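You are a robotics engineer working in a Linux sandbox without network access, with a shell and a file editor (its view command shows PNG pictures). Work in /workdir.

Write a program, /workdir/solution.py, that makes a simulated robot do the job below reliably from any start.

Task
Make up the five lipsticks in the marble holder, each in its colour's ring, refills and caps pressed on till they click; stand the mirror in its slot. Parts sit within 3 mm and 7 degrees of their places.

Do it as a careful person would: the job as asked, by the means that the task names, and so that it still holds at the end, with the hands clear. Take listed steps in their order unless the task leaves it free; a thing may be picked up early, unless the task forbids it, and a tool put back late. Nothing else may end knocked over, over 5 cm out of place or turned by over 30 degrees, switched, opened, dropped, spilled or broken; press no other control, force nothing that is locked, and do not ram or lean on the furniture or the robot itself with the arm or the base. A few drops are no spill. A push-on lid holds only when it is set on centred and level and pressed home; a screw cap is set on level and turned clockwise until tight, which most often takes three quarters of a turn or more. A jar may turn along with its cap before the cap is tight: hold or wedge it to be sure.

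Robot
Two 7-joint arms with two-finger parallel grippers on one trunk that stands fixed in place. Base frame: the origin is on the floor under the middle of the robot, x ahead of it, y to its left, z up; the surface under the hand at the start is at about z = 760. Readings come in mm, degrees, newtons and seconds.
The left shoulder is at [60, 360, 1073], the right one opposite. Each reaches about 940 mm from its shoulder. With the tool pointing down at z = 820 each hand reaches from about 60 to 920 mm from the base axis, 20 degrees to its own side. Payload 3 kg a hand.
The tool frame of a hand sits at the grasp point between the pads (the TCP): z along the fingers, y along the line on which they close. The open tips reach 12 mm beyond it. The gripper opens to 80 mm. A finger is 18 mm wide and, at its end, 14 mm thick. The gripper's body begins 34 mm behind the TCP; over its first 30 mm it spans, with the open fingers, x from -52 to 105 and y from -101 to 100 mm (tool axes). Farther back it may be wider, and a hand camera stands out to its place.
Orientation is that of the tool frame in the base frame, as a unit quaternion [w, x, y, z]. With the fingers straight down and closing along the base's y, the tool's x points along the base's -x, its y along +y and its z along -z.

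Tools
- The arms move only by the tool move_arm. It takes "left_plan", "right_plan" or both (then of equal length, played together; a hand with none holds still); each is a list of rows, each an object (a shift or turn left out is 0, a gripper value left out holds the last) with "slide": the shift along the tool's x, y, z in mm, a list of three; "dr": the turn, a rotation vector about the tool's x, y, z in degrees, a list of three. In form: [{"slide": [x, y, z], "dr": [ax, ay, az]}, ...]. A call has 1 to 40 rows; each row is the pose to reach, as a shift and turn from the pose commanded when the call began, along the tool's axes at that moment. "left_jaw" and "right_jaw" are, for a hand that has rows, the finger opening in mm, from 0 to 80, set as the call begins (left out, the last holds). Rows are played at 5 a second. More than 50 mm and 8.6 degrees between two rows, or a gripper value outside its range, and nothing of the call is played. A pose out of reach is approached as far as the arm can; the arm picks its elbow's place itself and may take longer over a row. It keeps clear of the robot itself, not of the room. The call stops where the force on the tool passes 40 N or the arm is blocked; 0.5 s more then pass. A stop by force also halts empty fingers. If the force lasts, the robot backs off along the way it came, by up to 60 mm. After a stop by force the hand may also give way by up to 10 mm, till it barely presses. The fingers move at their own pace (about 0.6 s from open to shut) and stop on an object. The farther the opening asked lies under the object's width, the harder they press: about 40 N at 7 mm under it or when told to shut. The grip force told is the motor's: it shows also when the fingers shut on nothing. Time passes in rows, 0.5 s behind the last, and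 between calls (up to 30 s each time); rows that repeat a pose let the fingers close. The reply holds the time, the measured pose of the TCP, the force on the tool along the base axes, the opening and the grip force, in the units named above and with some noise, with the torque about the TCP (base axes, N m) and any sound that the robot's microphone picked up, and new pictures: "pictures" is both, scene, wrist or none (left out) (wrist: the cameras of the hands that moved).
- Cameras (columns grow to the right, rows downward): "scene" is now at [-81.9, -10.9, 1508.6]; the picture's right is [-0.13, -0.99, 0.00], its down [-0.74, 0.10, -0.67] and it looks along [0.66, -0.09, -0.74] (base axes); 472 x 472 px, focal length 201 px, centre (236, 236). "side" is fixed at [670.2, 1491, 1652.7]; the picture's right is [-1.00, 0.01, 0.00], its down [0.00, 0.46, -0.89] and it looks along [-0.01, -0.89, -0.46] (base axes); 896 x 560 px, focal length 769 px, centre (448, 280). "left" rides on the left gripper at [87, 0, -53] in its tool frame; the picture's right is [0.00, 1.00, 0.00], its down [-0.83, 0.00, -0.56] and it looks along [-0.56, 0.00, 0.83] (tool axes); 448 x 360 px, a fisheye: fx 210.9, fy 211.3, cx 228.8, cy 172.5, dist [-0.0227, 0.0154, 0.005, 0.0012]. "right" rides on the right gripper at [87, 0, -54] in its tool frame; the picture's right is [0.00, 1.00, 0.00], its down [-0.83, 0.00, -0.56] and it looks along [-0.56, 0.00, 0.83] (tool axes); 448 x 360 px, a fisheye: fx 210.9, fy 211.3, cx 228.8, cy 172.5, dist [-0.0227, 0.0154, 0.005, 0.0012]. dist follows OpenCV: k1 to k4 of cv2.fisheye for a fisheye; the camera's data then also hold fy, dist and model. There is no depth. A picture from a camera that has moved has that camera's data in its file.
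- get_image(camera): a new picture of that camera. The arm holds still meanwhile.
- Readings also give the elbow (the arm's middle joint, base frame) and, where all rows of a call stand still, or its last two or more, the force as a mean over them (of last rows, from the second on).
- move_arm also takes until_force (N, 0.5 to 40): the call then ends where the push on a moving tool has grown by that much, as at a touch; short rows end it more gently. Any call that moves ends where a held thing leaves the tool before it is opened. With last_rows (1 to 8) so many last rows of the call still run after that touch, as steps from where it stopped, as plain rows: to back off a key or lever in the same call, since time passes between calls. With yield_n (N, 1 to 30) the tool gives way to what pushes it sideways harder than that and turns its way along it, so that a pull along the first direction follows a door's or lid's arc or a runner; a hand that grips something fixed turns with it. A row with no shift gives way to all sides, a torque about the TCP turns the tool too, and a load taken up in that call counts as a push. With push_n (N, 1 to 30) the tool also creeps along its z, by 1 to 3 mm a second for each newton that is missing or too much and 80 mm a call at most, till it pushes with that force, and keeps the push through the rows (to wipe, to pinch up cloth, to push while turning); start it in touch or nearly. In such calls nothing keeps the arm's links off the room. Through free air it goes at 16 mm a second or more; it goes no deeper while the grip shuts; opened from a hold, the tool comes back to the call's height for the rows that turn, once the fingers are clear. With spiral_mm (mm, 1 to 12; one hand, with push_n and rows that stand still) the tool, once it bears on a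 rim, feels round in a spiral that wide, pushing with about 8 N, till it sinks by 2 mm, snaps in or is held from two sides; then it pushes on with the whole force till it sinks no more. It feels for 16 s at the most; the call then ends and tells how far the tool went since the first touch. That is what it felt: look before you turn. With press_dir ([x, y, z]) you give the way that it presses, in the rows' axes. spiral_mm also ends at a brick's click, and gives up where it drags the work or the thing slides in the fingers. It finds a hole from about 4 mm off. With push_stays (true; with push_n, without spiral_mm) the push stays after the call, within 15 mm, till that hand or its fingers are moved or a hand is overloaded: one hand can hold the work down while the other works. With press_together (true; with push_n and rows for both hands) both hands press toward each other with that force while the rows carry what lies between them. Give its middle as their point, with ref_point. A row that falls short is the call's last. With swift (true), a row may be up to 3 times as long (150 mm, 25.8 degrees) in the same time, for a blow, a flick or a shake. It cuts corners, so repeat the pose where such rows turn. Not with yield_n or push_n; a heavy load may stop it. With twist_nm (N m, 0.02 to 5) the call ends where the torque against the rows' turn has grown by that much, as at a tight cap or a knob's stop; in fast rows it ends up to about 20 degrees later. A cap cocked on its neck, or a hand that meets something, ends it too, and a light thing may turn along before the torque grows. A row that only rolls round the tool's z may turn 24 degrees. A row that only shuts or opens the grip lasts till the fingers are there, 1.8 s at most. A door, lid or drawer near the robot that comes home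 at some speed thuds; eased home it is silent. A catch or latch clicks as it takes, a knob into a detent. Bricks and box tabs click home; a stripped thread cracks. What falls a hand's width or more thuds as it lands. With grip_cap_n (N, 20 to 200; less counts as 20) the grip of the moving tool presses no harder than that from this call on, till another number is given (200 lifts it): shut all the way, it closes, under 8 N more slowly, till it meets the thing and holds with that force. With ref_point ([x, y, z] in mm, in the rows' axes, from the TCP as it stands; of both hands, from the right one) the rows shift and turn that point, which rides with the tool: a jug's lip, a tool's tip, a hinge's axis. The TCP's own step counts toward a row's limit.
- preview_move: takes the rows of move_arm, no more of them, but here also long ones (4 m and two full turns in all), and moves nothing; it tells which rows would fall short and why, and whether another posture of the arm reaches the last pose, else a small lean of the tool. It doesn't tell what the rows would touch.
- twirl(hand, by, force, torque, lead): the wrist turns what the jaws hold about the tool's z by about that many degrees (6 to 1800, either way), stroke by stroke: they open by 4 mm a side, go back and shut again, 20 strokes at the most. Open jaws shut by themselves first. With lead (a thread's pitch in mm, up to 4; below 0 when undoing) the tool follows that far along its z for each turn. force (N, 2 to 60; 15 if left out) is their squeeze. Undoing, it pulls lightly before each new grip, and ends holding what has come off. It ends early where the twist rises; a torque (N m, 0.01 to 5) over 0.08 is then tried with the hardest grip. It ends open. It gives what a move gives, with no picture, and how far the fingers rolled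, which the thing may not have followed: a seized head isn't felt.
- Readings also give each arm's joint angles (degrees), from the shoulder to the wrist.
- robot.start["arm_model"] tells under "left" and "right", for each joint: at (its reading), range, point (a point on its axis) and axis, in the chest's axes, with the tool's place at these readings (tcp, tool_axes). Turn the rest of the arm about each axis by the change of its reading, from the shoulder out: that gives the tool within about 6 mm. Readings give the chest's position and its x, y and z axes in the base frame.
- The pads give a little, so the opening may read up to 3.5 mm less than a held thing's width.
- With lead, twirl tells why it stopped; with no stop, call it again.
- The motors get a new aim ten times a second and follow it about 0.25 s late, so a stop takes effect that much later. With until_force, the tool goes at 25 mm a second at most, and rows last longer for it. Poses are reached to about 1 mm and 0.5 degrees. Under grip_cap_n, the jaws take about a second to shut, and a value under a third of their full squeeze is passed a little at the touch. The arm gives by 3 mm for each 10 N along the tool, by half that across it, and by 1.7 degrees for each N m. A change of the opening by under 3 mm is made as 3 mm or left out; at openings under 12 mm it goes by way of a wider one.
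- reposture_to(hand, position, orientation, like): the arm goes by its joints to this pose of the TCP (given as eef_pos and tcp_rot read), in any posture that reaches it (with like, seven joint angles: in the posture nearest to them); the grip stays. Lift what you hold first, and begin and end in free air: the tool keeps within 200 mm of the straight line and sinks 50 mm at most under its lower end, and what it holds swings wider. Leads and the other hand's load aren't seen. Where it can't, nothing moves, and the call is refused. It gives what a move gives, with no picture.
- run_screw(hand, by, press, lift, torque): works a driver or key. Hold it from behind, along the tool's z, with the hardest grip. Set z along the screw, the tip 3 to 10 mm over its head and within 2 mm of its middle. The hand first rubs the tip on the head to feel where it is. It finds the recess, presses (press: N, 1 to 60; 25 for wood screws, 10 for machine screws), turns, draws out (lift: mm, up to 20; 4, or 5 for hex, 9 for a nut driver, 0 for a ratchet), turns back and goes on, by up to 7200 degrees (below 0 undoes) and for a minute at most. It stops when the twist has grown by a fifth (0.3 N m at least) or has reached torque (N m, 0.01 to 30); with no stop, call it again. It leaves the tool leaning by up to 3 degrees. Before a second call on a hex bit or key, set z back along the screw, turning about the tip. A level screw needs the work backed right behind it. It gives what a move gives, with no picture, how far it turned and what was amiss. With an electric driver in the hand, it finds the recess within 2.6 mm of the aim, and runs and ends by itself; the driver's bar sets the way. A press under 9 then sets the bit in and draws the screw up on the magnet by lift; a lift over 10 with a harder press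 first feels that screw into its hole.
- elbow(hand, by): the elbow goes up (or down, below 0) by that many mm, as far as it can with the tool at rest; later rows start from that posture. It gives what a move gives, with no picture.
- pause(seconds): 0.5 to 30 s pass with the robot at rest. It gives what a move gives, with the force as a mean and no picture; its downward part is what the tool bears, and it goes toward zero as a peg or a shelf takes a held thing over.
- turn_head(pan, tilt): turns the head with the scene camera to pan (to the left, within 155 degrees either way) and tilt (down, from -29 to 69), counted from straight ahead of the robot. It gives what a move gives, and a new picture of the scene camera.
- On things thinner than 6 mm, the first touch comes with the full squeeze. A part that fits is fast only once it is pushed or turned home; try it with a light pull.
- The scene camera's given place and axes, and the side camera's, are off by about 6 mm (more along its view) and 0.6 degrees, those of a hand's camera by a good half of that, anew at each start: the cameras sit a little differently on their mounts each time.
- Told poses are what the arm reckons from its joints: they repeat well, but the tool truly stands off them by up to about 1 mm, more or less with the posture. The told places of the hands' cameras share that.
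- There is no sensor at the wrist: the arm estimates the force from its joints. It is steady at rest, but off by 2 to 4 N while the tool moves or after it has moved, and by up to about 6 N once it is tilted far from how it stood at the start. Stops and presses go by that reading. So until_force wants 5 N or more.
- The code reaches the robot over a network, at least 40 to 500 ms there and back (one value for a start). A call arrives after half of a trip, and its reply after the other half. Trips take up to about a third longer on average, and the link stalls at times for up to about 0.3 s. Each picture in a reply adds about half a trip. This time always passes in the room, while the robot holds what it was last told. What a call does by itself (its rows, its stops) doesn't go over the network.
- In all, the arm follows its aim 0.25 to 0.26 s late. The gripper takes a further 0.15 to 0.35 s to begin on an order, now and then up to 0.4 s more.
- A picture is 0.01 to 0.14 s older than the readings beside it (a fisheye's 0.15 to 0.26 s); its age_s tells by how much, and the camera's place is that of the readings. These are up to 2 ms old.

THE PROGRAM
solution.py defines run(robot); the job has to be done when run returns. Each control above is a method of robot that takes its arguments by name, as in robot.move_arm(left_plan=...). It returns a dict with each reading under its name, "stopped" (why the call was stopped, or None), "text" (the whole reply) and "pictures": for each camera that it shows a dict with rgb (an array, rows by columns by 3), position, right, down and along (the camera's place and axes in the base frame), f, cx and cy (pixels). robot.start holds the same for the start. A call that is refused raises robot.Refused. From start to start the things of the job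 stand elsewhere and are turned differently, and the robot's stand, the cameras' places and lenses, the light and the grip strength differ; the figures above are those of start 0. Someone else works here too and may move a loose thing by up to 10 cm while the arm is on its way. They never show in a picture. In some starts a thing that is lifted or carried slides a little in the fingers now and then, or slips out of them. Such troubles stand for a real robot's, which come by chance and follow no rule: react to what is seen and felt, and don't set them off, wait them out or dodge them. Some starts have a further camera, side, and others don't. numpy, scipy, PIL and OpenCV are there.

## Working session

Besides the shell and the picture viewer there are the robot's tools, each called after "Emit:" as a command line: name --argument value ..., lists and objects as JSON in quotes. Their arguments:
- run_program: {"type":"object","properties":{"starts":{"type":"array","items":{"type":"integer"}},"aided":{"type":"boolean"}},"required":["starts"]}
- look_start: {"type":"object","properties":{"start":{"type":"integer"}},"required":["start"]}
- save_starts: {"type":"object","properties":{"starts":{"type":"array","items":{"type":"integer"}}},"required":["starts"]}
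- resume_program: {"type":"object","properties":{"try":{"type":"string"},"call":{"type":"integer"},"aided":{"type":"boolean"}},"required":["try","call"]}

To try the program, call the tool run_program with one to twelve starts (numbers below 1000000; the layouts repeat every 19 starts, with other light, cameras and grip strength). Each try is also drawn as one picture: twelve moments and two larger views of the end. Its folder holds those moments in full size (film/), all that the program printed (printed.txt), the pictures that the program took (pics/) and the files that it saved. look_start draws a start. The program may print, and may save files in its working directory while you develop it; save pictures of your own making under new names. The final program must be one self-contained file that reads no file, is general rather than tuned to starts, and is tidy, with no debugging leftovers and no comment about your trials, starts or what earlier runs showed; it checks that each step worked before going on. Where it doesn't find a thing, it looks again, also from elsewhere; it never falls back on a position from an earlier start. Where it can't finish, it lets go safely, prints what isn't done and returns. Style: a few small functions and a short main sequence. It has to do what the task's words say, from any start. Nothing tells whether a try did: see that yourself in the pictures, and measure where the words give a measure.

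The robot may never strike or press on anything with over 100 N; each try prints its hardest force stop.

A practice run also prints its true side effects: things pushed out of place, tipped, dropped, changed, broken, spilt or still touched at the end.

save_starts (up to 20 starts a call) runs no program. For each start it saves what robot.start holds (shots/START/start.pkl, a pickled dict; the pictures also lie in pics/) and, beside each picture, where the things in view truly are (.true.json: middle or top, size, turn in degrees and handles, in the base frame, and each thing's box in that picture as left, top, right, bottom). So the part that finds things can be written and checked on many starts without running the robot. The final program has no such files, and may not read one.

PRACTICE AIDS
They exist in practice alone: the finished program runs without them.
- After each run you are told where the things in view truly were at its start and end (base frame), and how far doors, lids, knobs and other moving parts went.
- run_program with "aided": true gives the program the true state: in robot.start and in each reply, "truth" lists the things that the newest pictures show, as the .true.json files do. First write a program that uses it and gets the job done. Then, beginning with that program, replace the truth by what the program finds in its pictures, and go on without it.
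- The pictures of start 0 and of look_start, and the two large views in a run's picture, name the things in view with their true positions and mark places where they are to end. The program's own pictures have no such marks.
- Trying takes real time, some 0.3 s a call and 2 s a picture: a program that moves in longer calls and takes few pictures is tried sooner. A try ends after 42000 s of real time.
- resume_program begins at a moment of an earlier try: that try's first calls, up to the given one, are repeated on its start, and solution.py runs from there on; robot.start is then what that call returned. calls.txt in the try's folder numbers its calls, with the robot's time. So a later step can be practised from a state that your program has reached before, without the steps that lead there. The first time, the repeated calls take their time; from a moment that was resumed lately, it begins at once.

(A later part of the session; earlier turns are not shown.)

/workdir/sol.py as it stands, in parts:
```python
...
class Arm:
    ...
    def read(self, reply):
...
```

```bash
cd /workdir && sed -n 384,497p runs/027_start68/log.txt | cut -c1-230
```

```text
== purple refill passed left -4.01 None
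snapshot 7
  #254  t620.9 r 12 [580.3, -374.4, 1078.0] F [0.0, -0.7, 0.2] w 79.5 0.1 q [ 21  -5 -22 123  -2  62 -91] 
  #255  t623.3 l 8 [748.5, 145.7, 919.6] F [1.2, 0.4, 2.1] w 32.9 0.3 q [ 16  40   2  82  -2  58 -30] 
  #256  t625.1 l 3 [748.9, 145.2, 900.3] F [0.1, 1.1, 2.5] w 80.0 0.1 q [ 16  41   2  83  -2  56 -31] pic78 {'left_jaw': 80.0}
  #257  t628.2 l 11 [748.8, 145.7, 899.1] F [0.0, 0.4, 0.5] w 80.0 0.0 q [ 31  47 -16  75   0  66  50] 
  #258  t629.6 l 3 [749.0, 144.6, 875.6] F [1.6, -0.3, 1.1] w 80.0 0.0 q [ 31  49 -16  75   0  64  50] pic79 {'left_jaw': 80.0}
sight purple refill [760.57 162.24 768.2 ] [0.86 0.52 0.  ] moved [0.45 0.   0.  ] q 0.81 0.85 0.89 0.87
grasp [101.94 -93.63   7.24 -11.2   -0.     4.07] -3.88 [748.28 152.1  779.16] 30.77 [-3.04 12.1 ] 24.53
  #259 preview_move tNone  every row is in reach
  #260  t633.2 l 2 [749.6, 147.1, 875.2] F [-0.8, 0.7, 1.2] w 25.1 0.0 q [ 30  49 -15  74   2  65  49] {'left_jaw': 24.53105125132101}
  #261  t636.9 l 15 [749.3, 148.1, 800.7] F [0.9, -0.7, 1.3] w 25.1 0.1 q [ 29  56 -14  73   2  59  50] {'until_force': 7}
  #262  t639.5 l 9 [748.2, 152.2, 779.6] F [-0.2, -0.5, 2.4] w 25.1 0.1 q [ 29  58 -14  73   2  57  50] {'until_force': 7}
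  #263  t641.6 l 5 [748.2, 152.2, 779.6] F [-0.5, -0.5, 2.7] w 15.0 27.1 q [ 29  58 -14  73   2  57  50] {'left_jaw': 0.0}
  #264  t643.0 l 3 [749.4, 147.5, 800.5] F [0.3, 1.5, -0.5] w 15.0 27.3 q [ 29  56 -14  73   2  59  50] 
  #265  t645.0 l 6 [749.2, 147.1, 920.4] F [-0.9, -0.7, 0.8] w 15.0 27.0 q [ 30  46 -15  73   0  69  49] 
  #266  t649.1 l 17 [648.7, -22.3, 929.4] F [-0.1, 3.4, 0.3] w 15.0 26.8 q [  -7   38   40  105   40   30 -101] 
  #267  t651.6 r 8 [649.0, -139.2, 1022.0] F [-0.4, -2.4, 2.9] w 79.5 0.1 q [  26   16  -17  112   61   61 -115] 
  #268  t653.2 r 4 [648.2, -91.7, 978.7] F [-1.4, -1.6, 2.9] w 79.5 0.0 q [  28   21  -13  111   66   56 -117] pic80 {'right_jaw': 80.0}
  #269  t656.9 r 14 [648.9, -90.7, 978.2] F [-0.2, -1.4, 3.2] w 79.5 0.0 q [ 32  21 -18 111  67  57 -28] pic81 {'right_jaw': 80.0}
in giver [ 0.4  -1.35 -0.66] [0.01 0.   0.09] 0.72
  #270  t658.9 r 3 [647.6, -83.3, 964.5] F [0.5, -2.3, 3.3] w 25.8 0.0 q [ 30  23 -17 111  74  60 -33] {'right_jaw': 25.4}
  #271  t660.1 r 2 [646.9, -70.6, 954.7] F [0.4, -4.5, 4.1] w 25.8 0.0 q [ 31  25 -16 110  75  58 -34] 
  #272  t662.4 r 8 [647.1, -47.4, 936.4] F [0.2, -2.4, 4.4] w 25.8 0.0 q [ 32  28 -14 109  77  56 -34] {'until_force': 7}
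  #273  t664.6 r 5 [647.1, -47.5, 936.3] F [0.1, -2.6, 4.4] w 15.1 26.7 q [ 32  28 -14 109  77  56 -34] {'right_jaw': 0.0}
  #274  t666.7 l 5 [648.4, -22.0, 929.4] F [-0.2, 2.3, 2.4] w 31.9 0.0 q [  -7   38   40  106   40   30 -101] {'left_jaw': 32.4}
  #275  t668.5 l 5 [648.3, 28.1, 976.3] F [0.5, 2.0, -0.6] w 31.9 0.1 q [ -14   29   42  110   42   37 -102] 
  #276  t671.0 l 9 [579.3, 300.9, 1080.2] F [0.4, 0.6, 1.1] w 31.9 0.1 q [-21  -5  27 123   3  62 -86] 
  #277  t673.6 r 9 [655.3, 7.7, 920.8] F [0.4, -1.6, 0.2] w 15.1 26.6 q [ 57  40 -31  89  23  58   9] pic82 
  #278  t676.9 r 12 [654.6, 8.8, 919.1] F [-0.5, -0.3, 1.8] w 15.1 26.6 q [ 45  37 -16  90  12  55 -65] pic83 
holder [644.38 -35.07  89.02] [-0.03  0.64 -0.24] 0.94
held [-0.23  0.    7.85] [ 0.  0. -1.] slid [-0.   -0.1   2.06] 0.77
  #279  t679.0 r 6 [654.9, 8.5, 863.0] F [-0.6, 0.2, 1.2] w 15.1 27.2 q [ 45  42 -16  90  14  50 -66] 
  #280  t680.0 r 1 [655.0, 8.0, 854.1] F [0.0, -1.1, 1.1] w 15.1 27.2 q [ 45  43 -16  90  14  49 -67] 
  #281  t680.9 r 1 [655.3, 8.2, 848.6] F [0.0, -1.9, 1.2] w 15.1 26.7 q [ 45  43 -16  90  14  49 -66] 
  #282  t684.6 r 16 [655.9, 9.2, 832.5] F [-0.8, -1.3, 3.5] w 15.1 27.2 q [ 44  45 -15  90  14  48 -66] {'until_force': 7} stopped in row 15 (right hand): touch's line, as far along as the tool got
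tap [-0.67 -0.77  0.59] [-0.8 -1.3  3.5] 15.1
  #283  t686.2 r 4 [656.0, 9.3, 832.4] F [-2.1, -2.2, 8.1] w 15.1 27.2 q [ 44  45 -15  89  14  48 -66] 
  #284  t687.7 r 4 [655.9, 9.3, 832.2] F [-1.5, -2.6, 10.9] w 15.1 26.8 q [ 44  45 -15  90  14  47 -66] 
  #285  t689.3 r 4 [656.3, 9.2, 832.1] F [-3.4, -2.6, 14.5] w 15.1 27.5 q [ 44  45 -15  89  14  47 -66] 
  #286  t690.8 r 4 [656.3, 10.0, 831.7] F [-3.9, -3.3, 18.3] w 15.1 26.5 q [ 44  45 -15  90  14  47 -66] 
  #287  t692.4 r 4 [657.0, 10.3, 830.1] F [-3.2, -1.8, 18.8] w 15.3 27.4 q [ 44  45 -15  90  15  46 -66] 
  #288  t693.9 r 4 [657.0, 10.5, 828.5] F [-3.6, -2.6, 20.4] w 15.3 26.5 q [ 44  45 -15  90  15  46 -66] 
pressed 15.0 -4.0 [-3.5  -2.5  20.48] False
  #289  t695.3 r 3 [655.9, 9.7, 829.2] F [0.8, -0.6, 3.7] w 15.3 27.3 q [ 44  45 -15  90  14  47 -66] 
  #290  t697.4 r 5 [656.0, 8.7, 828.2] F [0.2, -0.3, 1.0] w 24.3 0.1 q [ 44  45 -15  90  14  47 -66] {'right_jaw': 24.3}
  #291  t698.8 r 3 [655.5, 8.8, 845.4] F [0.3, -0.5, -0.4] w 24.3 0.1 q [ 44  43 -15  90  14  48 -66] 
  #292  t700.9 r 5 [655.4, 8.8, 845.3] F [0.4, -0.6, -0.4] w 13.3 0.1 q [ 44  43 -15  90  14  48 -66] {'right_jaw': 13.5}
  #293  t703.3 r 7 [656.2, 9.6, 840.6] F [-0.1, -1.6, 1.9] w 13.3 0.1 q [ 44  44 -15  90  14  48 -66] {'until_force': 7} stopped in row 7 (right hand): touch's line, as far along as the tool got
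  #294  t704.8 r 4 [655.9, 9.3, 840.3] F [-0.4, -0.7, 5.4] w 13.5 0.5 q [ 44  44 -15  90  14  47 -66] 
  #295  t706.4 r 4 [656.1, 9.2, 839.8] F [-0.8, -0.9, 8.9] w 13.7 0.2 q [ 44  44 -14  90  14  47 -66] 
  #296  t708.0 r 4 [656.4, 9.6, 839.6] F [-1.5, -1.4, 12.3] w 13.7 0.7 q [ 44  44 -14  90  14  47 -66] 
  #297  t709.5 r 4 [656.4, 10.1, 839.5] F [-2.8, -1.7, 15.9] w 13.9 1.9 q [ 44  44 -14  90  14  47 -66] 
  #298  t711.6 r 4 [657.0, 10.4, 838.8] F [-4.7, -2.5, 20.6] w 12.0 5.6 q [ 44  44 -14  90  14  47 -66]  heard: snap
pressed 12.5 -1.8 [-4.44 -2.32 20.51] True
  #299  t712.9 r 3 [656.1, 8.9, 839.3] F [-1.7, -1.0, 3.3] w 11.8 4.6 q [ 44  44 -14  90  14  48 -66] 
  #300  t714.7 r 5 [655.3, 8.4, 918.7] F [0.3, -0.3, -0.1] w 11.7 4.6 q [ 44  37 -15  90  11  55 -64] 
seated purple refill True
  #301  t718.2 r 14 [614.7, -34.4, 920.6] F [0.0, -0.7, 1.0] w 79.6 0.1 q [ 60  31 -33 105  21  51  18] pic84 {'right_jaw': 80.0}
holder [644.4  -35.29  89.16] [ 0.02 -0.23  0.14] 0.86
TROUBLE the purple refill doesn't show in the holder
  #302  t719.4 l 1 [579.6, 300.4, 1080.0] F [0.1, 1.0, 2.1] w 31.9 0.1 q [-21  -5  27 123   3  62 -85] 
  #303  t720.3 r 1 [614.8, -34.4, 920.5] F [0.1, -0.7, 0.9] w 79.6 0.2 q [ 60  31 -33 105  21  51  18] 
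  #304  t723.5 r 12 [579.7, -374.1, 1079.4] F [0.0, -0.7, 0.8] w 79.6 0.0 q [ 45  -7 -45 123  -6  62 -88] 
  #305 reposture_to t725.7 r 0 [579.9, -374.3, 1120.4] F [-0.3, -1.6, 0.6] w 79.6 0.1 q [  0  -7  -1 119   0  67 -91] {'hand': 'right', 'position': [np.float64(580.0), np.float64(-374.0), np.float64(1120.0)], 'orientation': [np.fl
  #306  t729.4 l 14 [614.3, -34.9, 920.1] F [1.3, 0.4, 1.2] w 80.0 0.0 q [ 16  34  24  95 -16  54  44] pic85 {'left_jaw': 80.0}
holder [646.07 -34.57  89.18] [1.67 0.73 0.01] 0.85
  #307  t732.8 l 12 [581.3, 299.8, 1079.3] F [0.3, -0.8, 0.2] w 80.0 0.0 q [-21  -5  27 122   3  62 -86] 
  #308  t736.3 r 14 [614.5, -32.8, 920.8] F [0.0, -2.4, 0.9] w 79.6 0.1 q [ 23  26   8 105  -4  49  34] pic86 {'right_jaw': 80.0}
holder [644.27 -35.94  89.45] [-1.8  -1.37  0.27] 0.85
  #309  t739.7 r 12 [579.8, -374.3, 1080.6] F [0.2, 0.2, 1.2] w 79.6 0.1 q [ -3  -5   1 123   0  62 -92] 
  #310  t740.7 l 1 [581.3, 300.5, 1079.7] F [0.3, 0.6, 1.0] w 80.0 0.0 q [-21  -5  27 122   3  62 -86] {'left_jaw': 80.0}
  #311  t744.2 l 14 [726.4, 94.3, 993.3] F [-1.7, 2.5, 1.5] w 80.0 0.1 q [  -5   40   37   80  -25   68 -145] pic87 
  #312  t746.7 l 8 [726.4, 273.7, 1054.7] F [0.8, 1.3, 1.1] w 80.0 0.1 q [ -23   28   38   89  -17   70 -163] pic88 
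  #313  t750.2 l 13 [686.4, 213.7, 1014.4] F [1.1, 1.8, 1.3] w 80.0 0.0 q [-11  21  27 101 -11  60 -80] pic89 
  #314  t753.9 l 14 [734.9, 193.5, 994.6] F [0.2, 1.4, 2.8] w 80.0 0.0 q [ 4 30 12 88 -7 63  8] pic90 
  #315  t756.4 l 8 [735.6, 374.0, 1085.9] F [2.1, 0.3, 0.3] w 80.0 0.0 q [-8 23  8 86 -4 72 -9] pic91 
  #316  t758.7 l 7 [626.1, 273.3, 1054.0] F [1.1, 2.0, 1.2] w 80.0 0.0 q [ -3   5  12 115  -1  60  -1] pic92 
  #317  t761.2 l 8 [626.9, 93.2, 994.1] F [1.7, 1.9, 0.5] w 80.0 0.0 q [  6  19  21 106  -8  56  21] pic93 
  #318  t763.5 l 7 [664.7, -55.7, 1004.4] F [1.1, 0.1, 0.8] w 80.0 0.0 q [ 20  39  20  73 -13  70  31] pic94 
  #319  t764.7 l 2 [665.1, -55.7, 1040.4] F [1.5, -0.1, 1.4] w 80.0 0.0 q [ 21  38  20  70 -13  74  30] 
  #320  t767.7 l 11 [579.1, 300.4, 1081.1] F [0.2, 0.8, 1.5] w 80.0 0.0 q [-11  -5  17 123   2  62 -85] 
tray [655.   304.24  -1.17] 0.76

    orange cap [715.  292.3 776. ] [0.97 0.25 0.  ] 0.79 [ 0.66 -0.51] 
    brown cap [627.9 218.7 776. ] [-0.56 -0.83  0.  ] 0.74 [ 0.39 -0.2 ] 
    red cap [607.6 326.5 776. ] [-0.22  0.97  0.  ] 0.57 [0.97 0.07] 
    purple case [829.8  25.6 771. ] [-0.88  0.48  0.  ] 0.76 [0.66 0.67] 
    purple refill [801.3  42.1 768.2] [-0.84  0.54  0.  ] 0.67 [0.59 0.58] 
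    brown cap [332.4 473.  787. ] [0. 0. 1.] 0.27 [ 0.2 -0.1] 
    pink refill [585.2 361.2 773.2] [-0.09 -1.    0.  ] 0.68 [0.6  0.21]
  #321  t779.1 r 1 [580.2, -373.8, 1080.7] F [-1.0, -0.5, 0.8] w 79.6 0.0 q [ -2  -5   1 123   0  62 -91] {'right_jaw': 80.0}
  #322  t782.5 r 13 [719.7, -188.7, 988.1] F [-0.6, -1.5, 0.1] w 79.6 0.0 q [   4   28   13   92   -7   60 -156] pic95 
  #323  t785.0 r 8 [720.6, -369.8, 1047.1] F [-0.8, -0.1, 1.2] w 79.6 0.1 q [  -9   21   10   94   -4   65 -174] pic96 
  #324  t788.4 r 13 [680.7, -309.1, 1007.2] F [0.0, -0.8, 1.0] w 79.6 0.1 q [  2  16   3 107  -1  57 -90] pic97 
  #325  t792.1 r 14 [729.9, -289.9, 987.7] F [0.4, -1.6, 1.2] w 79.6 0.1 q [12 26 -7 94  4 59 -1] pic98 
  #326  t794.6 r 8 [729.7, -468.8, 1077.8] F [0.6, -0.6, 1.1] w 79.6 0.0 q [  0  24 -12  86   5  71 -17] pic99 
  #327  t796.9 r 7 [620.4, -369.2, 1047.3] F [0.0, -1.1, 0.9] w 79.6 0.1 q [  7   4  -8 118   1  59  -6] pic100 
  #328  t799.4 r 8 [619.9, -188.9, 988.2] F [0.0, -1.4, 1.7] w 79.6 0.1 q [ 17  12   0 116   0  52  12] pic101 
  #329  t801.7 r 7 [659.9, -39.1, 997.6] F [0.1, -0.7, 2.7] w 79.6 0.1 q [28 27  1 92  0 61 23] pic102 
  #330  t803.0 r 2 [659.6, -39.3, 1040.7] F [0.2, -0.7, -0.5] w 79.6 0.1 q [28 25  1 89  0 66 23] 
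  #331  t806.1 r 11 [579.4, -374.7, 1079.8] F [-1.0, -0.2, 0.3] w 79.6 0.1 q [  6  -5  -7 123  -1  62 -91] 
tray [ 661.12 -329.39   -0.15] 0.62
mirror [ 716.97 -330.6    90.14  765.      0.  ] 0.45

    pink cap [ 631.8 -428.7  776. ] [ 0.95 -0.3   0.  ] 0.55 [0.58 0.22] 
    purple cap [ 772.4 -386.6  771. ] [-0.37  0.93  0.  ] 0.65 [0.53 0.5 ] 
    brown refill [ 685.5 -273.3  773.2] [-0.3   0.95  0.  ] 0.85 [ 0.63 -0.49] 
    red refill [ 588.9 -338.3  773.2] [0.34 0.94 0.  ] 0.77 [0.99 0.06] 
    brown refill [ 891.4 -321.9  768.2] [-0.7   0.72  0.  ] 0.29 [ 0.29 -0.14]
  option pink refill passed -14.78
  option orange refill passed -34.04
  option red refill passed -5.52
  option pink refill moved -2.45
```

```bash
cd /workdir && cat > t_drops.py <<'EOF'
import glob,re,sys,numpy as np
for f in sorted(glob.glob('runs/0[123][0-9]_start*/log.txt')):
    L=open(f).read().split('\n'); cur=None
    for i,l in enumerate(L):
        if l.startswith('=='): cur=l.split()
        if l.startswith('TROUBLE') and ('left the tool' in l or 'slipped' in l) and cur and len(cur)>3:
            calls=[x for x in L[max(i-8,0):i] if x.startswith('  #')][-2:]
            pos=[re.search(r' ([lr]) \d+ \[([^\]]*)\]',c) for c in calls]
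            nxt=[]
            for m in L[i:i+130]:
                if m.startswith('=='): break
                if re.match(r'\s+%s %s \['%(cur[1],cur[2]),m): nxt.append(re.sub(r'\s+',' ',m)[:60])
            print(f[5:16],cur[1:5],[p.group(1)+' '+p.group(2) for p in pos if p],'->',nxt[:2])
EOF
python3 t_drops.py | cut -c1-260; grep -n "^tray" runs/027_start60/log.txt | head -2
```

```text
016_start15 ['brown', 'refill', 'passed', 'left'] ['l 363.4, 230.2, 920.5', 'l 388.6, 141.3, 921.9'] -> [' brown refill [367.25 109.51 768.2 ] [-1. -0.06 0. ] 0.81 [ ', ' brown refill [ 429.04 -246.09 773.2 ] [-0.33 -0.94 0. ] 0.8']
019_start1/ ['brown', 'case', 'in', 'left'] ['l 512.9, 427.9, 920.3', 'l 516.0, 195.0, 920.5'] -> [' brown case [515.85 256.03 785.5 ] [0. 0. 1.] 0.5 [ 0.27 -0.']
020_start29 ['red', 'cap', 'passed', 'left'] ['l 500.3, 170.8, 919.8', 'l 509.7, 30.7, 924.6'] -> [' red cap [508.45 86.2 776. ] [ 0.71 -0.71 0. ] 0.53 [1.05 0.']
020_start30 ['red', 'case', 'in', 'left'] ['l 698.6, 340.1, 920.0', 'l 667.5, 66.1, 920.6'] -> [' red case [790.42 15.2 771. ] [-0.7 0.72 0. ] 0.75 [1.28 0.1']
020_start30 ['pink', 'refill', 'passed', 'left'] ['l 697.1, 374.9, 802.8', 'l 697.9, 375.3, 920.3'] -> [' pink refill [707.62 393.07 773.2 ] [0.62 0.78 0. ] 0.68 [0.']
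022_start42 ['pink', 'refill', 'moved', 'left'] ['l 500.4, 182.8, 920.4', 'l 600.2, 279.2, 920.6'] -> [' pink refill [600.84 268.82 773.2 ] [-0.15 -0.99 0. ] 0.61 [']
026_start62 ['purple', 'case', 'in', 'right'] ['r 427.2, -284.8, 919.9', 'r 490.1, -62.4, 920.5'] -> [' purple case [ 391.32 -213.44 771. ] [0.49 0.87 0. ] 0.81 [0']
027_start60 ['purple', 'case', 'in', 'right'] ['r 461.2, -514.8, 920.1', 'r 472.0, -220.3, 920.3'] -> []
027_start65 ['red', 'refill', 'passed', 'right'] ['l 424.8, 202.3, 920.6', 'l 426.3, 201.4, 871.3'] -> [' red refill [427.4 203.7 788. ] [0. 0. 1.] 0.59 [1.08 0.05]']
027_start67 ['orange', 'refill', 'moved', 'right'] ['r 467.9, -437.3, 919.1', 'r 467.1, -438.8, 837.6'] -> []
027_start68 ['red', 'refill', 'passed', 'right'] ['r 591.5, -351.1, 806.6', 'r 591.9, -350.8, 920.0'] -> [' red refill [ 589.1 -338.6 773.2] [0.35 0.94 0. ] 0.77 [0.99']
027_start68 ['pink', 'refill', 'moved', 'left'] ['l 684.1, 369.3, 920.0', 'l 682.6, 368.9, 838.3'] -> [' pink refill [682.9 365.5 773.2] [-0.44 -0.9 0. ] 0.70 [0.56', ' pink refill [804.8 126.2 768.2] [ 0.07 -1. 0. ] 0.39 [0.29 ']
027_start68 ['purple', 'cap', 'in', 'left'] ['l 658.5, 297.3, 919.7', 'l 657.6, 205.1, 919.7'] -> [' purple cap [659.6 244.7 792. ] [0. 0. 1.] 0.43 [0.55 0.56] ']
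027_start68 ['purple', 'cap', 'in', 'left'] ['l 659.0, 243.4, 919.2', 'l 656.4, 80.7, 919.8'] -> []
25:tray [513.34 188.65  -0.42] 0.76
55:tray [ 511.74 -429.01    0.19] 0.71
```

View /workdir/runs/027_start60/film.png

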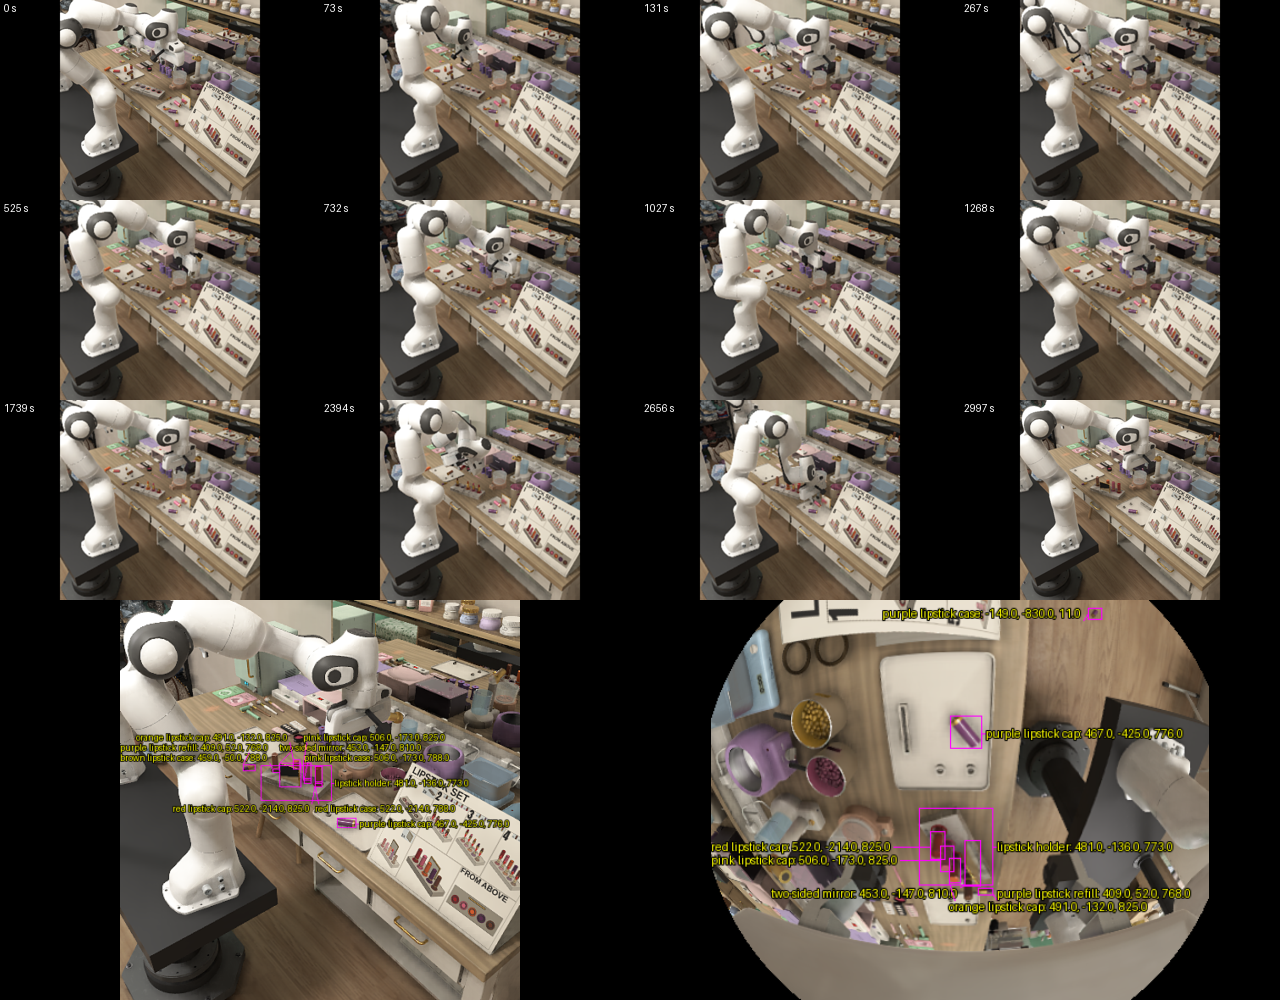

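```bash
cd /workdir && python3 lg3.py 027_start59 027_start60 027_start64 027_start65 027_start66 027_start67 027_start68 | grep -v "no case shows\|doesn't meet" | cut -c1-190
```

```text
--- 027_start59 12/16 first tap
red case in l -0.72 3 taps [-0.42 -0.01 15.75] [-0.88 0.22 16.15] [0.59 0.34 0.35] .. [0.59 0.34 0.35] slid [0. -0.42 -0.35] 0.82
orange cap passed l -2.25 3 taps [0.29 -0.65 28.01] [-1.11 -0.48 29.81] [0.88 0.34 2.21] .. [0.88 0.34 2.21] slid [0. 0.96 0.08] 0.83
brown cap passed l -0.49 11 taps [-0.63 -0.53 31.48] [-0.75 -0.19 31.68] [0.89 0.51 30.58] .. [1.63 -0.3 3.68] slid [-0. 0.38 -2.38] 0.79
pink cap passed r -0.3 in giver [-0.58 -1.21 -7.5] [0.02 0. -0.19] 0.53
pink cap passed r -0.3 !the left hand didn't get the pink cap
pink cap passed r -0.25 3 taps [-0.25 -0.71 27.81] [-1.19 -0.35 28.31] [0.62 0.61 1.21] .. [0.62 0.61 1.21] slid [0. 0.51 0.5] 0.52
hang 72.1 slide -1.3
--- 027_start60 11/13 first tap
pink case in r -0.69 4 taps [0.11 -0.4 16.78] [-0.82 0.12 17.88] [0.65 -0.19 11.07] .. [0.49 -0.13 1.58] slid [0. 0.47 -1.18] 0.81
purple case in r -0.96 !the right hand was stopped: stopped in row 10 (right hand): th
red refill pushed r -3.09
red refill pushed r -3.92
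red refill pushed r -2.76
--- 027_start64 15/16 first tap
pink case in r -1.68 3 taps [-2.18 -0.04 15.15] [-2.6 -0.47 15.6] [0.53 0.04 0.16] .. [0.53 0.04 0.16] slid [-0.01 -0.44 -0.1] 0.88
orange refill pushed r -1.23
orange refill passed r -2.87 !the fingers met something
hang 72.1 slide -0.8
--- 027_start65 13/16 first tap
brown case in l -0.73 3 taps [-0.41 0.47 14.69] [-0.16 0.21 14.39] [0.08 0.08 -1.02] .. [0.08 0.08 -1.02] slid [-0.01 0.12 1.01] 0.89
red refill passed r -1.81 !the left hand fell short
red refill passed r -1.81 !the left hand was stopped: stopped in row 5 (left hand): the h
orange refill pushed r -2.6
red cap passed l -0.83 2 taps [0.26 -0.69 25.82] [-0.93 0.12 -0.08] .. [-0.93 0.12 -0.08] slid [-0. -1.21 0.71] 0.72
pink cap passed r -0.32 !the left hand fell short
brown cap passed l -0.26 3 taps [-0.06 -1.52 28.92] [-0.72 0.5 28.82] [0.47 0.49 2.02] .. [0.47 0.49 2.02] slid [-0. -0.8 -1.46] 0.74
hang 72.3 slide 0.45
--- 027_start66 9/15 first tap
brown case in l -1.79 4 taps [-4.48 -0.55 13.56] [-5.72 0.6 14.93] [-4.57 -0.46 13.74] .. [0.37 -0.31 0.21] slid [-0.03 0.71 -0.07] 0.77
orange refill pushed r -3.68
red cap passed l -0.25 3 taps [0.27 -1.1 30.02] [-0.87 -0.38 30.22] [0.76 0.21 3.12] .. [0.76 0.21 3.12] slid [0. 0.94 0.08] 0.69
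pink cap passed r -1.85 3 taps [-0.05 0.95 27.83] [-0.95 0.28 28.13] [1.04 -0.9 1.03] .. [1.04 -0.9 1.03] slid [0. -0.43 0.81] 0.71
orange cap passed l -0.48 3 taps [-0.47 -0.73 28.9] [-0.41 -0.51 29.2] [0.62 -0.32 2.9] .. [0.62 -0.32 2.9] slid [0. 0.86 -0.72] 0.72
purple cap passed r -0.57 2 taps [4.92 -0.03 27.43] [-0.77 0.14 1.05] .. [-0.77 0.14 1.05] slid [0. 0.95 -0.] 0.56
brown cap passed l -0.27 slid [0.01 1.71 -2.23] 0.74
brown cap passed l -0.27 3 taps [-0.54 -0.94 31.61] [-0.73 0.14 32.11] [0.65 -0.21 4.31] .. [0.65 -0.21 4.31] slid [0.01 1.71 -2.23] 0.74
--- 027_start67 15/16 first tap
orange refill pushed r -4.53
orange refill moved r -0.46 !the right hand was stopped: stopped in row 7 (right hand): the
purple cap passed r -1.44 3 taps [-0.27 0.75 27.19] [-0.88 0.15 27.29] [0.73 -0.66 0.59] .. [0.73 -0.66 0.59] slid [-0.01 -1.03 2.36] 0.74
hang 72.0 slide 0.2
--- 027_start68 19/23 first tap
orange case in l -0.73 6 taps [-0.43 -0.63 14.63] [-0.53 -0.13 14.73] [1.51 0.97 17.3] .. [-1.11 -1.23 -0.77] slid [-0.01 0.98 0.88] 0.82
brown case in l -0.69 6 taps [-1.03 -0.42 13.74] [-0.63 -0.12 14.14] [0.96 0.58 15.74] .. [-0.81 -0.32 -1.26] slid [0. 0.87 1.36] 0.85
red refill passed r -2.92 !the red refill slipped
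purple refill passed l -4.01 !the purple refill doesn't show in the holder
pink refill moved l -2.45 !the left hand was stopped: stopped in row 7 (left hand): the h
orange refill passed r -4.2 !the fingers met something
orange cap passed l -0.27 in giver [5.44 -2.51 -0.68] [0. -0. 0.03] 0.53
brown cap passed l -1.09 2 taps [-0.57 -0.77 26.92] [-1.08 0.03 0.72] .. [-1.08 0.03 0.72] slid [-0. -0.15 -0.32] 0.83
pink cap passed r -3.87 10 taps [-0.65 0.86 27.42] [-0.05 0.06 27.32] [0.75 -0.34 27.32] .. [-2.26 0.26 -0.68] slid [-0. 0.52 1.45] 0.62
purple cap passed r -3.08 !the purple cap doesn't go in
purple cap in l -0.24 !the purple cap doesn't go in
purple cap in l -0.26 !the purple cap doesn't go in
purple cap in l -0.26 !the purple cap doesn't go in
purple cap in l -0.27 !the purple cap doesn't go in
```

```bash
cd /workdir && for s in 59 64 65 68 60; do echo "--- $s"; grep -B7 "TROUBLE the left hand didn't\|TROUBLE the fingers m\|TROUBLE the left hand fell\|isn't where" runs/027_start$s/log.txt | sed 's/stopped in row \([0-9]*\).*touch.*/TOUCH \1/' | cut -c1-170; done | head -90
```

```text
--- 59
in giver [-0.58 -1.21 -7.5 ] [ 0.02  0.   -0.19] 0.53
  #633  t1431.2 l 3 [507.5, 62.3, 981.2] F [1.7, 1.4, -0.2] w 30.8 0.1 q [ -6   2  35 136  51  37 -12] {'left_jaw': 31.0}
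  #634  t1432.2 l 2 [507.0, 55.1, 968.3] F [1.5, 0.7, -0.2] w 30.8 0.0 q [ -5   4  35 136  52  34 -12] 
  #635  t1434.2 l 8 [507.7, 45.0, 954.2] F [1.2, 1.9, 1.3] w 30.8 0.0 q [ -4   7  36 135  52  31 -12] {'until_force': 7} stopped in row 7 (left hand): the force on the to
  #636  t1436.0 l 4 [507.9, 38.9, 946.4] F [1.5, 2.2, -0.2] w 30.8 0.1 q [ -4   8  36 134  52  30 -12] {'until_force': 7} stopped in row 4 (left hand): the force on the t
  #637  t1437.7 l 5 [507.5, 39.7, 946.8] F [0.7, 0.0, -0.6] w 30.8 0.0 q [ -3   8  36 135  52  30 -12] {'left_jaw': 31.0}
  #638  t1439.7 l 7 [507.2, 78.0, 1004.9] F [0.5, -0.9, -1.2] w 30.8 0.0 q [ -6  -3  33 136  51  42 -11] 
TROUBLE the left hand didn't get the pink cap
--- 64
  #369 preview_move tNone  every row is in reach
  #370  t878.6 r 2 [370.8, -148.5, 875.2] F [-0.2, 1.1, -0.2] w 23.7 0.0 q [ 41  -7  -8 164  -8  16 -53] {'right_jaw': 24.12857924532005}
  #371  t882.6 r 16 [370.4, -149.4, 797.9] F [1.1, 1.2, 0.3] w 23.7 0.1 q [ 40  11  -7 162  -6   1 -53] {'until_force': 7}
  #372  t884.9 r 9 [371.3, -148.1, 782.2] F [-0.9, 0.3, -1.0] w 23.7 0.0 q [ 40  15  -6 161  -6  -2 -53] {'until_force': 7} TOUCH 8
  #373  t886.2 r 3 [371.6, -147.9, 782.2] F [0.3, 1.0, 2.8] w 23.7 0.5 q [ 40  15  -6 161  -6  -2 -53] {'until_force': 7} TOUCH 3
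  #374  t887.3 r 1 [371.1, -148.4, 790.2] F [-0.6, 2.6, 0.1] w 23.7 0.0 q [ 40  13  -6 162  -7  -1 -53] 
  #375  t889.4 r 7 [370.3, -147.7, 919.7] F [1.9, 0.6, 0.5] w 23.7 0.1 q [ 42 -16  -9 164  -8  26 -52] 
TROUBLE the fingers met something
--- 65
  #314  t708.8 l 8 [486.7, -20.6, 936.3] F [3.3, -0.8, 2.5] w 25.5 0.2 q [ 151  -26 -111  134   58   15  -22] {'until_force': 7}
  #315  t710.8 l 5 [486.8, -20.5, 936.1] F [2.1, -1.7, 3.0] w 15.1 28.8 q [ 151  -27 -111  134   58   15  -22] {'left_jaw': 0.0}
  #316  t712.7 r 5 [487.1, -44.7, 929.1] F [-0.8, 1.3, -2.6] w 32.8 0.1 q [  13    7   17  138   78   38 -127] {'right_jaw': 32.4}
  #317  t714.3 r 5 [487.3, -95.9, 977.5] F [0.1, -0.1, -1.6] w 32.8 0.0 q [   9   -2   13  142   70   46 -122] 
  #318  t716.9 r 10 [467.4, -419.3, 1081.1] F [0.7, 2.8, -1.0] w 32.8 0.0 q [ -16  -24    7  142    3   62 -101] 
  #319  t720.8 l 23 [503.8, -134.9, 923.6] F [1.4, -1.3, 0.2] w 15.1 29.3 q [164 -85 -89 102 -84  78 -34] pic78  left hand out of reach, approached as far as the arm can:
  #320  t721.6 l 8 [504.7, -134.9, 923.4] F [0.9, -1.2, 0.9] w 15.1 28.4 q [164 -85 -89 102 -84  78 -35] pic79  left hand out of reach, approached as far as the arm can: 
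TROUBLE the left hand fell short
--
  #617  t1416.4 l 8 [485.6, -20.8, 936.0] F [3.4, -1.3, 1.8] w 30.5 0.1 q [ 148  -30 -108  134   62   14  -28] {'until_force': 7}
  #618  t1418.3 l 5 [485.3, -21.0, 936.1] F [4.4, -1.2, 1.8] w 21.3 29.3 q [ 148  -30 -108  134   62   14  -28] {'left_jaw': 0.0}
  #619  t1420.8 r 5 [486.6, -44.5, 928.5] F [-3.4, -0.3, -2.2] w 38.4 0.1 q [  86   13  -58  137   86   49 -129] {'right_jaw': 38.0}
  #620  t1422.4 r 5 [486.3, -94.8, 977.5] F [0.1, 0.5, -3.0] w 38.4 0.0 q [  85   -5  -61  142   66   41 -120] 
  #621  t1425.2 r 10 [468.5, -419.9, 1079.4] F [-2.8, -0.1, -2.9] w 38.4 0.0 q [ 32 -30 -36 141 -19  65 -82] 
  #622  t1429.5 l 23 [499.9, -117.3, 923.2] F [1.2, -0.5, 1.6] w 21.3 28.8 q [164 -80 -91 102 -80  81 -56] pic149  left hand out of reach, approached as far as the arm ca
  #623  t1430.3 l 5 [499.8, -117.0, 922.9] F [1.4, 0.1, 1.8] w 21.3 29.3 q [164 -80 -91 102 -80  81 -56] pic150  left hand out of reach, approached as far as the arm can:
TROUBLE the left hand fell short
--- 68
  #433 preview_move tNone  every row is in reach
  #434  t1105.2 r 2 [605.6, -368.6, 874.6] F [-0.8, -0.6, 0.4] w 20.2 0.0 q [ 26  17 -25 133  -4  26 -21] {'right_jaw': 19.992910359313946}
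  #435  t1109.0 r 15 [605.3, -367.9, 803.2] F [-0.3, -0.8, 0.6] w 20.2 0.1 q [ 22  28 -20 132   1  17 -23] {'until_force': 7}
  #436  t1111.1 r 9 [606.7, -369.7, 796.0] F [-1.3, -0.5, 2.1] w 20.2 0.0 q [ 21  29 -20 131   1  16 -23] {'until_force': 7} TOUCH 6
  #437  t1112.5 r 6 [606.9, -369.4, 794.5] F [0.4, 0.2, 1.4] w 20.2 0.1 q [ 21  29 -20 131   1  16 -23] {'until_force': 7} TOUCH 4
  #438  t1113.7 r 2 [605.5, -368.3, 802.0] F [0.2, -0.7, -1.4] w 20.2 0.1 q [ 22  28 -20 131   1  17 -23] 
  #439  t1115.6 r 6 [605.7, -368.5, 920.1] F [-1.2, 0.5, 0.1] w 20.2 0.1 q [ 26  11 -26 132  -7  32 -19] 
TROUBLE the fingers met something
--- 60
  #739  t2240.7 l 2 [438.4, 251.2, 874.5] F [-0.4, 0.2, -0.2] w 32.5 0.0 q [ 28  -4 -12 160  -8  20 -21] {'left_jaw': 32.30817295138225}
  #740  t2244.4 l 14 [437.9, 251.6, 809.3] F [2.3, -0.9, 0.5] w 32.5 0.1 q [ 27  10 -10 159  -3   8 -24] {'until_force': 7}
  #741  t2247.1 l 9 [438.7, 251.9, 787.7] F [1.9, -1.0, 1.8] w 32.5 0.1 q [ 25  15  -8 158  -2   4 -25] {'until_force': 7}
  #742  t2249.6 l 5 [438.7, 251.8, 787.9] F [2.0, -1.1, 1.7] w 0.0 24.0 q [ 25  15  -8 158  -2   4 -25] {'left_jaw': 0.0}
  #743  t2252.2 l 5 [438.7, 251.8, 787.9] F [1.9, -1.1, 1.7] w 31.9 0.1 q [ 25  15  -8 158  -2   4 -25] {'left_jaw': 32.30817295138225}
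  #744  t2253.7 l 3 [438.0, 251.6, 809.5] F [2.1, -0.3, -1.5] w 31.9 0.0 q [ 26  10 -10 159  -4   8 -24] 
  #745  t2255.8 l 6 [437.5, 251.1, 919.5] F [0.8, 0.2, -0.7] w 31.9 0.0 q [ 30 -12 -15 159 -11  30 -19] 
TROUBLE the fingers missed the red cap
--
== pink cap passed right -0.43 None
snapshot 22
  #905  t2696.0 r 11 [530.3, -367.5, 920.9] F [-1.0, -0.5, 0.1] w 30.7 0.1 q [  3   1  -4 143   0  36 -77] 
  #906  t2698.1 r 3 [530.3, -367.4, 899.3] F [0.3, -1.4, 0.9] w 80.0 0.1 q [  3   4  -4 143   0  34 -78] pic322 {'right_jaw': 80.0}
  #907  t2701.2 r 10 [531.0, -367.6, 899.7] F [-0.7, -0.5, -0.7] w 80.0 0.0 q [  -1    4    0  143   -2   34 -155] 
  #908  t2702.7 r 3 [529.6, -367.4, 878.1] F [0.6, 0.1, 0.6] w 80.0 0.0 q [   0    7    0  144   -3   30 -154] pic323 {'right_jaw': 80.0}
sight pink cap [ 520.78 -393.68  776.  ] [0.01 1.   0.  ] moved [ 10.88 -34.34  -8.15] q 0.61 0.03 0.0 0.08
TROUBLE the pink cap isn't where it was
```

```bash
cd /workdir && cat > t_tw.py <<'EOF'
import glob,re,numpy as np
rows=[]
for f in sorted(glob.glob('runs/02[2367]_start*/log.txt')+glob.glob('runs/02[89]_start*/log.txt')+glob.glob('runs/03*_start*/log.txt')):
    L=open(f).read().split('\n')
    for i,l in enumerate(L):
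        if l.startswith('in giver'):
            q=None; res='?'; side=None
            for m in L[i+1:i+30]:
                if "_jaw': 0.0" in m and q is None: q=[int(x) for x in re.search(r'q \[([^\]]*)\]',m).group(1).split()]; side=m.split()[2]
                if m.startswith('held'): res='ok'; break
                if m.startswith('TROUBLE'): res=m[8:40]; break
            if q: rows.append((abs(q[2]),f[5:16],side,q,res))
rows.sort(reverse=True)
print(len(rows))
for r in rows[:22]: print(r[1:])
print([r[1:] for r in rows[22:] if r[4]!='ok'])
EOF
python3 t_tw.py; sed -n '/^== red refill passed right -1.81/,/fell short/p' runs/027_start65/log.txt | cut -c1-150 | tail -22; grep -c "_jaw': 13.5" runs/02[2367]_start*/log.txt | grep -v ":0"
```

```text
271
('027_start59', 'r', [149, -26, -113, 133, 58, 20, -24], 'ok')
('027_start65', 'l', [151, -27, -111, 134, 58, 15, -22], 'the left hand fell short')
('026_start71', 'r', [148, -24, -109, 136, 62, 17, -25], 'the right hand fell short')
('027_start65', 'l', [148, -30, -108, 134, 62, 14, -28], 'the left hand fell short')
('026_start71', 'r', [146, -24, -107, 137, 62, 17, -26], 'ok')
('026_start62', 'r', [137, -17, -100, 143, 69, 21, -31], 'ok')
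('027_start64', 'r', [136, -31, -97, 142, 53, 10, -20], 'ok')
('026_start62', 'l', [135, -27, -96, 143, 62, 13, -27], 'ok')
('022_start43', 'r', [131, -25, -95, 144, 57, 16, -23], 'ok')
('023_start70', 'l', [122, -20, -89, 146, 68, 22, -33], 'ok')
('022_start51', 'l', [123, -24, -89, 147, 61, 18, -28], 'ok')
('027_start64', 'r', [104, 14, -69, 138, 92, 47, -36], 'ok')
('022_start43', 'r', [96, 8, -64, 141, 87, 45, -39], 'ok')
('022_start36', 'l', [99, 14, -63, 136, 93, 46, -35], 'ok')
('026_start62', 'r', [93, 7, -60, 141, 88, 43, -39], 'ok')
('026_start62', 'r', [93, 7, -59, 141, 84, 41, -36], 'ok')
('023_start50', 'r', [85, 18, -59, 132, 87, 54, -38], 'ok')
('022_start43', 'r', [90, 6, -58, 141, 86, 43, -39], 'ok')
('023_start70', 'r', [-15, 9, 57, 139, 70, 24, -23], 'ok')
('026_start62', 'r', [89, 5, -56, 141, 82, 40, -35], 'ok')
('022_start36', 'r', [82, -3, -56, 145, 74, 39, -36], 'ok')
('027_start59', 'r', [83, 16, -53, 131, 86, 49, -34], 'ok')
[]
  #301 preview_move tNone  every row is in reach
  #302  t682.5 r 2 [409.8, -440.9, 875.1] F [-1.3, -0.1, -0.7] w 23.2 0.0 q [-30  -8  18 163 -12  26  27] {'right_jaw': 23.36571020913182}
  #303  t685.9 r 14 [407.8, -441.4, 804.9] F [-1.4, 1.0, -0.7] w 23.2 0.1 q [-32   8  14 160 -40  15  48] {'until_force': 7}
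  #304  t688.3 r 9 [407.6, -444.2, 783.7] F [-2.7, 1.4, -1.3] w 23.2 0.3 q [-33  13  12 158 -51  14  57] {'until_force': 7}
  #305  t690.2 r 5 [407.8, -444.1, 783.7] F [-0.4, 1.7, -1.9] w 14.8 29.7 q [-32  13  12 157 -52  14  58] {'right_jaw': 0.0}
  #306  t691.4 r 3 [408.7, -441.8, 805.8] F [0.5, -0.1, -2.7] w 14.8 29.4 q [-34   8  17 160 -41  16  50] 
  #307  t693.1 r 6 [409.4, -441.9, 919.6] F [-0.6, 0.0, -2.6] w 14.8 28.7 q [-30 -17  21 162  -3  35  20] 
  #308  t697.2 r 17 [487.4, -44.9, 928.5] F [-3.4, 2.2, -3.6] w 14.8 28.9 q [  13    8   17  138   79   38 -128] 
  #309  t699.2 l 7 [487.2, 68.8, 1023.9] F [2.7, -1.4, 1.7] w 32.2 0.2 q [ 98 -21 -70 142  43  30 -99] 
  #310  t700.5 l 4 [487.1, 21.3, 979.6] F [2.2, -2.6, 2.4] w 79.5 0.1 q [ 129  -19  -94  138   55   24 -108] pic76 {'left_jaw': 80.0}
  #311  t703.9 l 14 [487.3, 22.7, 979.7] F [2.5, -1.1, 2.1] w 79.5 0.1 q [ 137   -8 -103  137   67   32  -24] pic77 {'left_jaw': 80.0}
in giver [1.36 1.48 0.36] [0.   0.   0.01] 0.81
  #312  t705.7 l 3 [485.5, 11.7, 967.4] F [1.6, -2.1, 0.9] w 25.5 0.0 q [ 141  -14 -106  137   64   27  -24] {'left_jaw': 25.4}
  #313  t706.7 l 2 [485.5, 0.3, 958.3] F [1.0, -1.2, 1.6] w 25.5 0.0 q [ 145  -18 -108  136   63   23  -24] 
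  #314  t708.8 l 8 [486.7, -20.6, 936.3] F [3.3, -0.8, 2.5] w 25.5 0.2 q [ 151  -26 -111  134   58   15  -22] {'until_force': 7}
  #315  t710.8 l 5 [486.8, -20.5, 936.1] F [2.1, -1.7, 3.0] w 15.1 28.8 q [ 151  -27 -111  134   58   15  -22] {'left_jaw': 0.0}
  #316  t712.7 r 5 [487.1, -44.7, 929.1] F [-0.8, 1.3, -2.6] w 32.8 0.1 q [  13    7   17  138   78   38 -127] {'right_jaw': 32.4}
  #317  t714.3 r 5 [487.3, -95.9, 977.5] F [0.1, -0.1, -1.6] w 32.8 0.0 q [   9   -2   13  142   70   46 -122] 
  #318  t716.9 r 10 [467.4, -419.3, 1081.1] F [0.7, 2.8, -1.0] w 32.8 0.0 q [ -16  -24    7  142    3   62 -101] 
  #319  t720.8 l 23 [503.8, -134.9, 923.6] F [1.4, -1.3, 0.2] w 15.1 29.3 q [164 -85 -89 102 -84  78 -34] pic78  left hand out of reach, approached as
  #320  t721.6 l 8 [504.7, -134.9, 923.4] F [0.9, -1.2, 0.9] w 15.1 28.4 q [164 -85 -89 102 -84  78 -35] pic79  left hand out of reach, approached as 
TROUBLE the left hand fell short
runs/022_start36/log.txt:1
runs/022_start38/log.txt:2
runs/023_start50/log.txt:1
runs/023_start70/log.txt:1
runs/026_start61/log.txt:1
runs/026_start63/log.txt:1
runs/027_start59/log.txt:2
runs/027_start64/log.txt:1
runs/027_start67/log.txt:1
runs/027_start68/log.txt:2
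```

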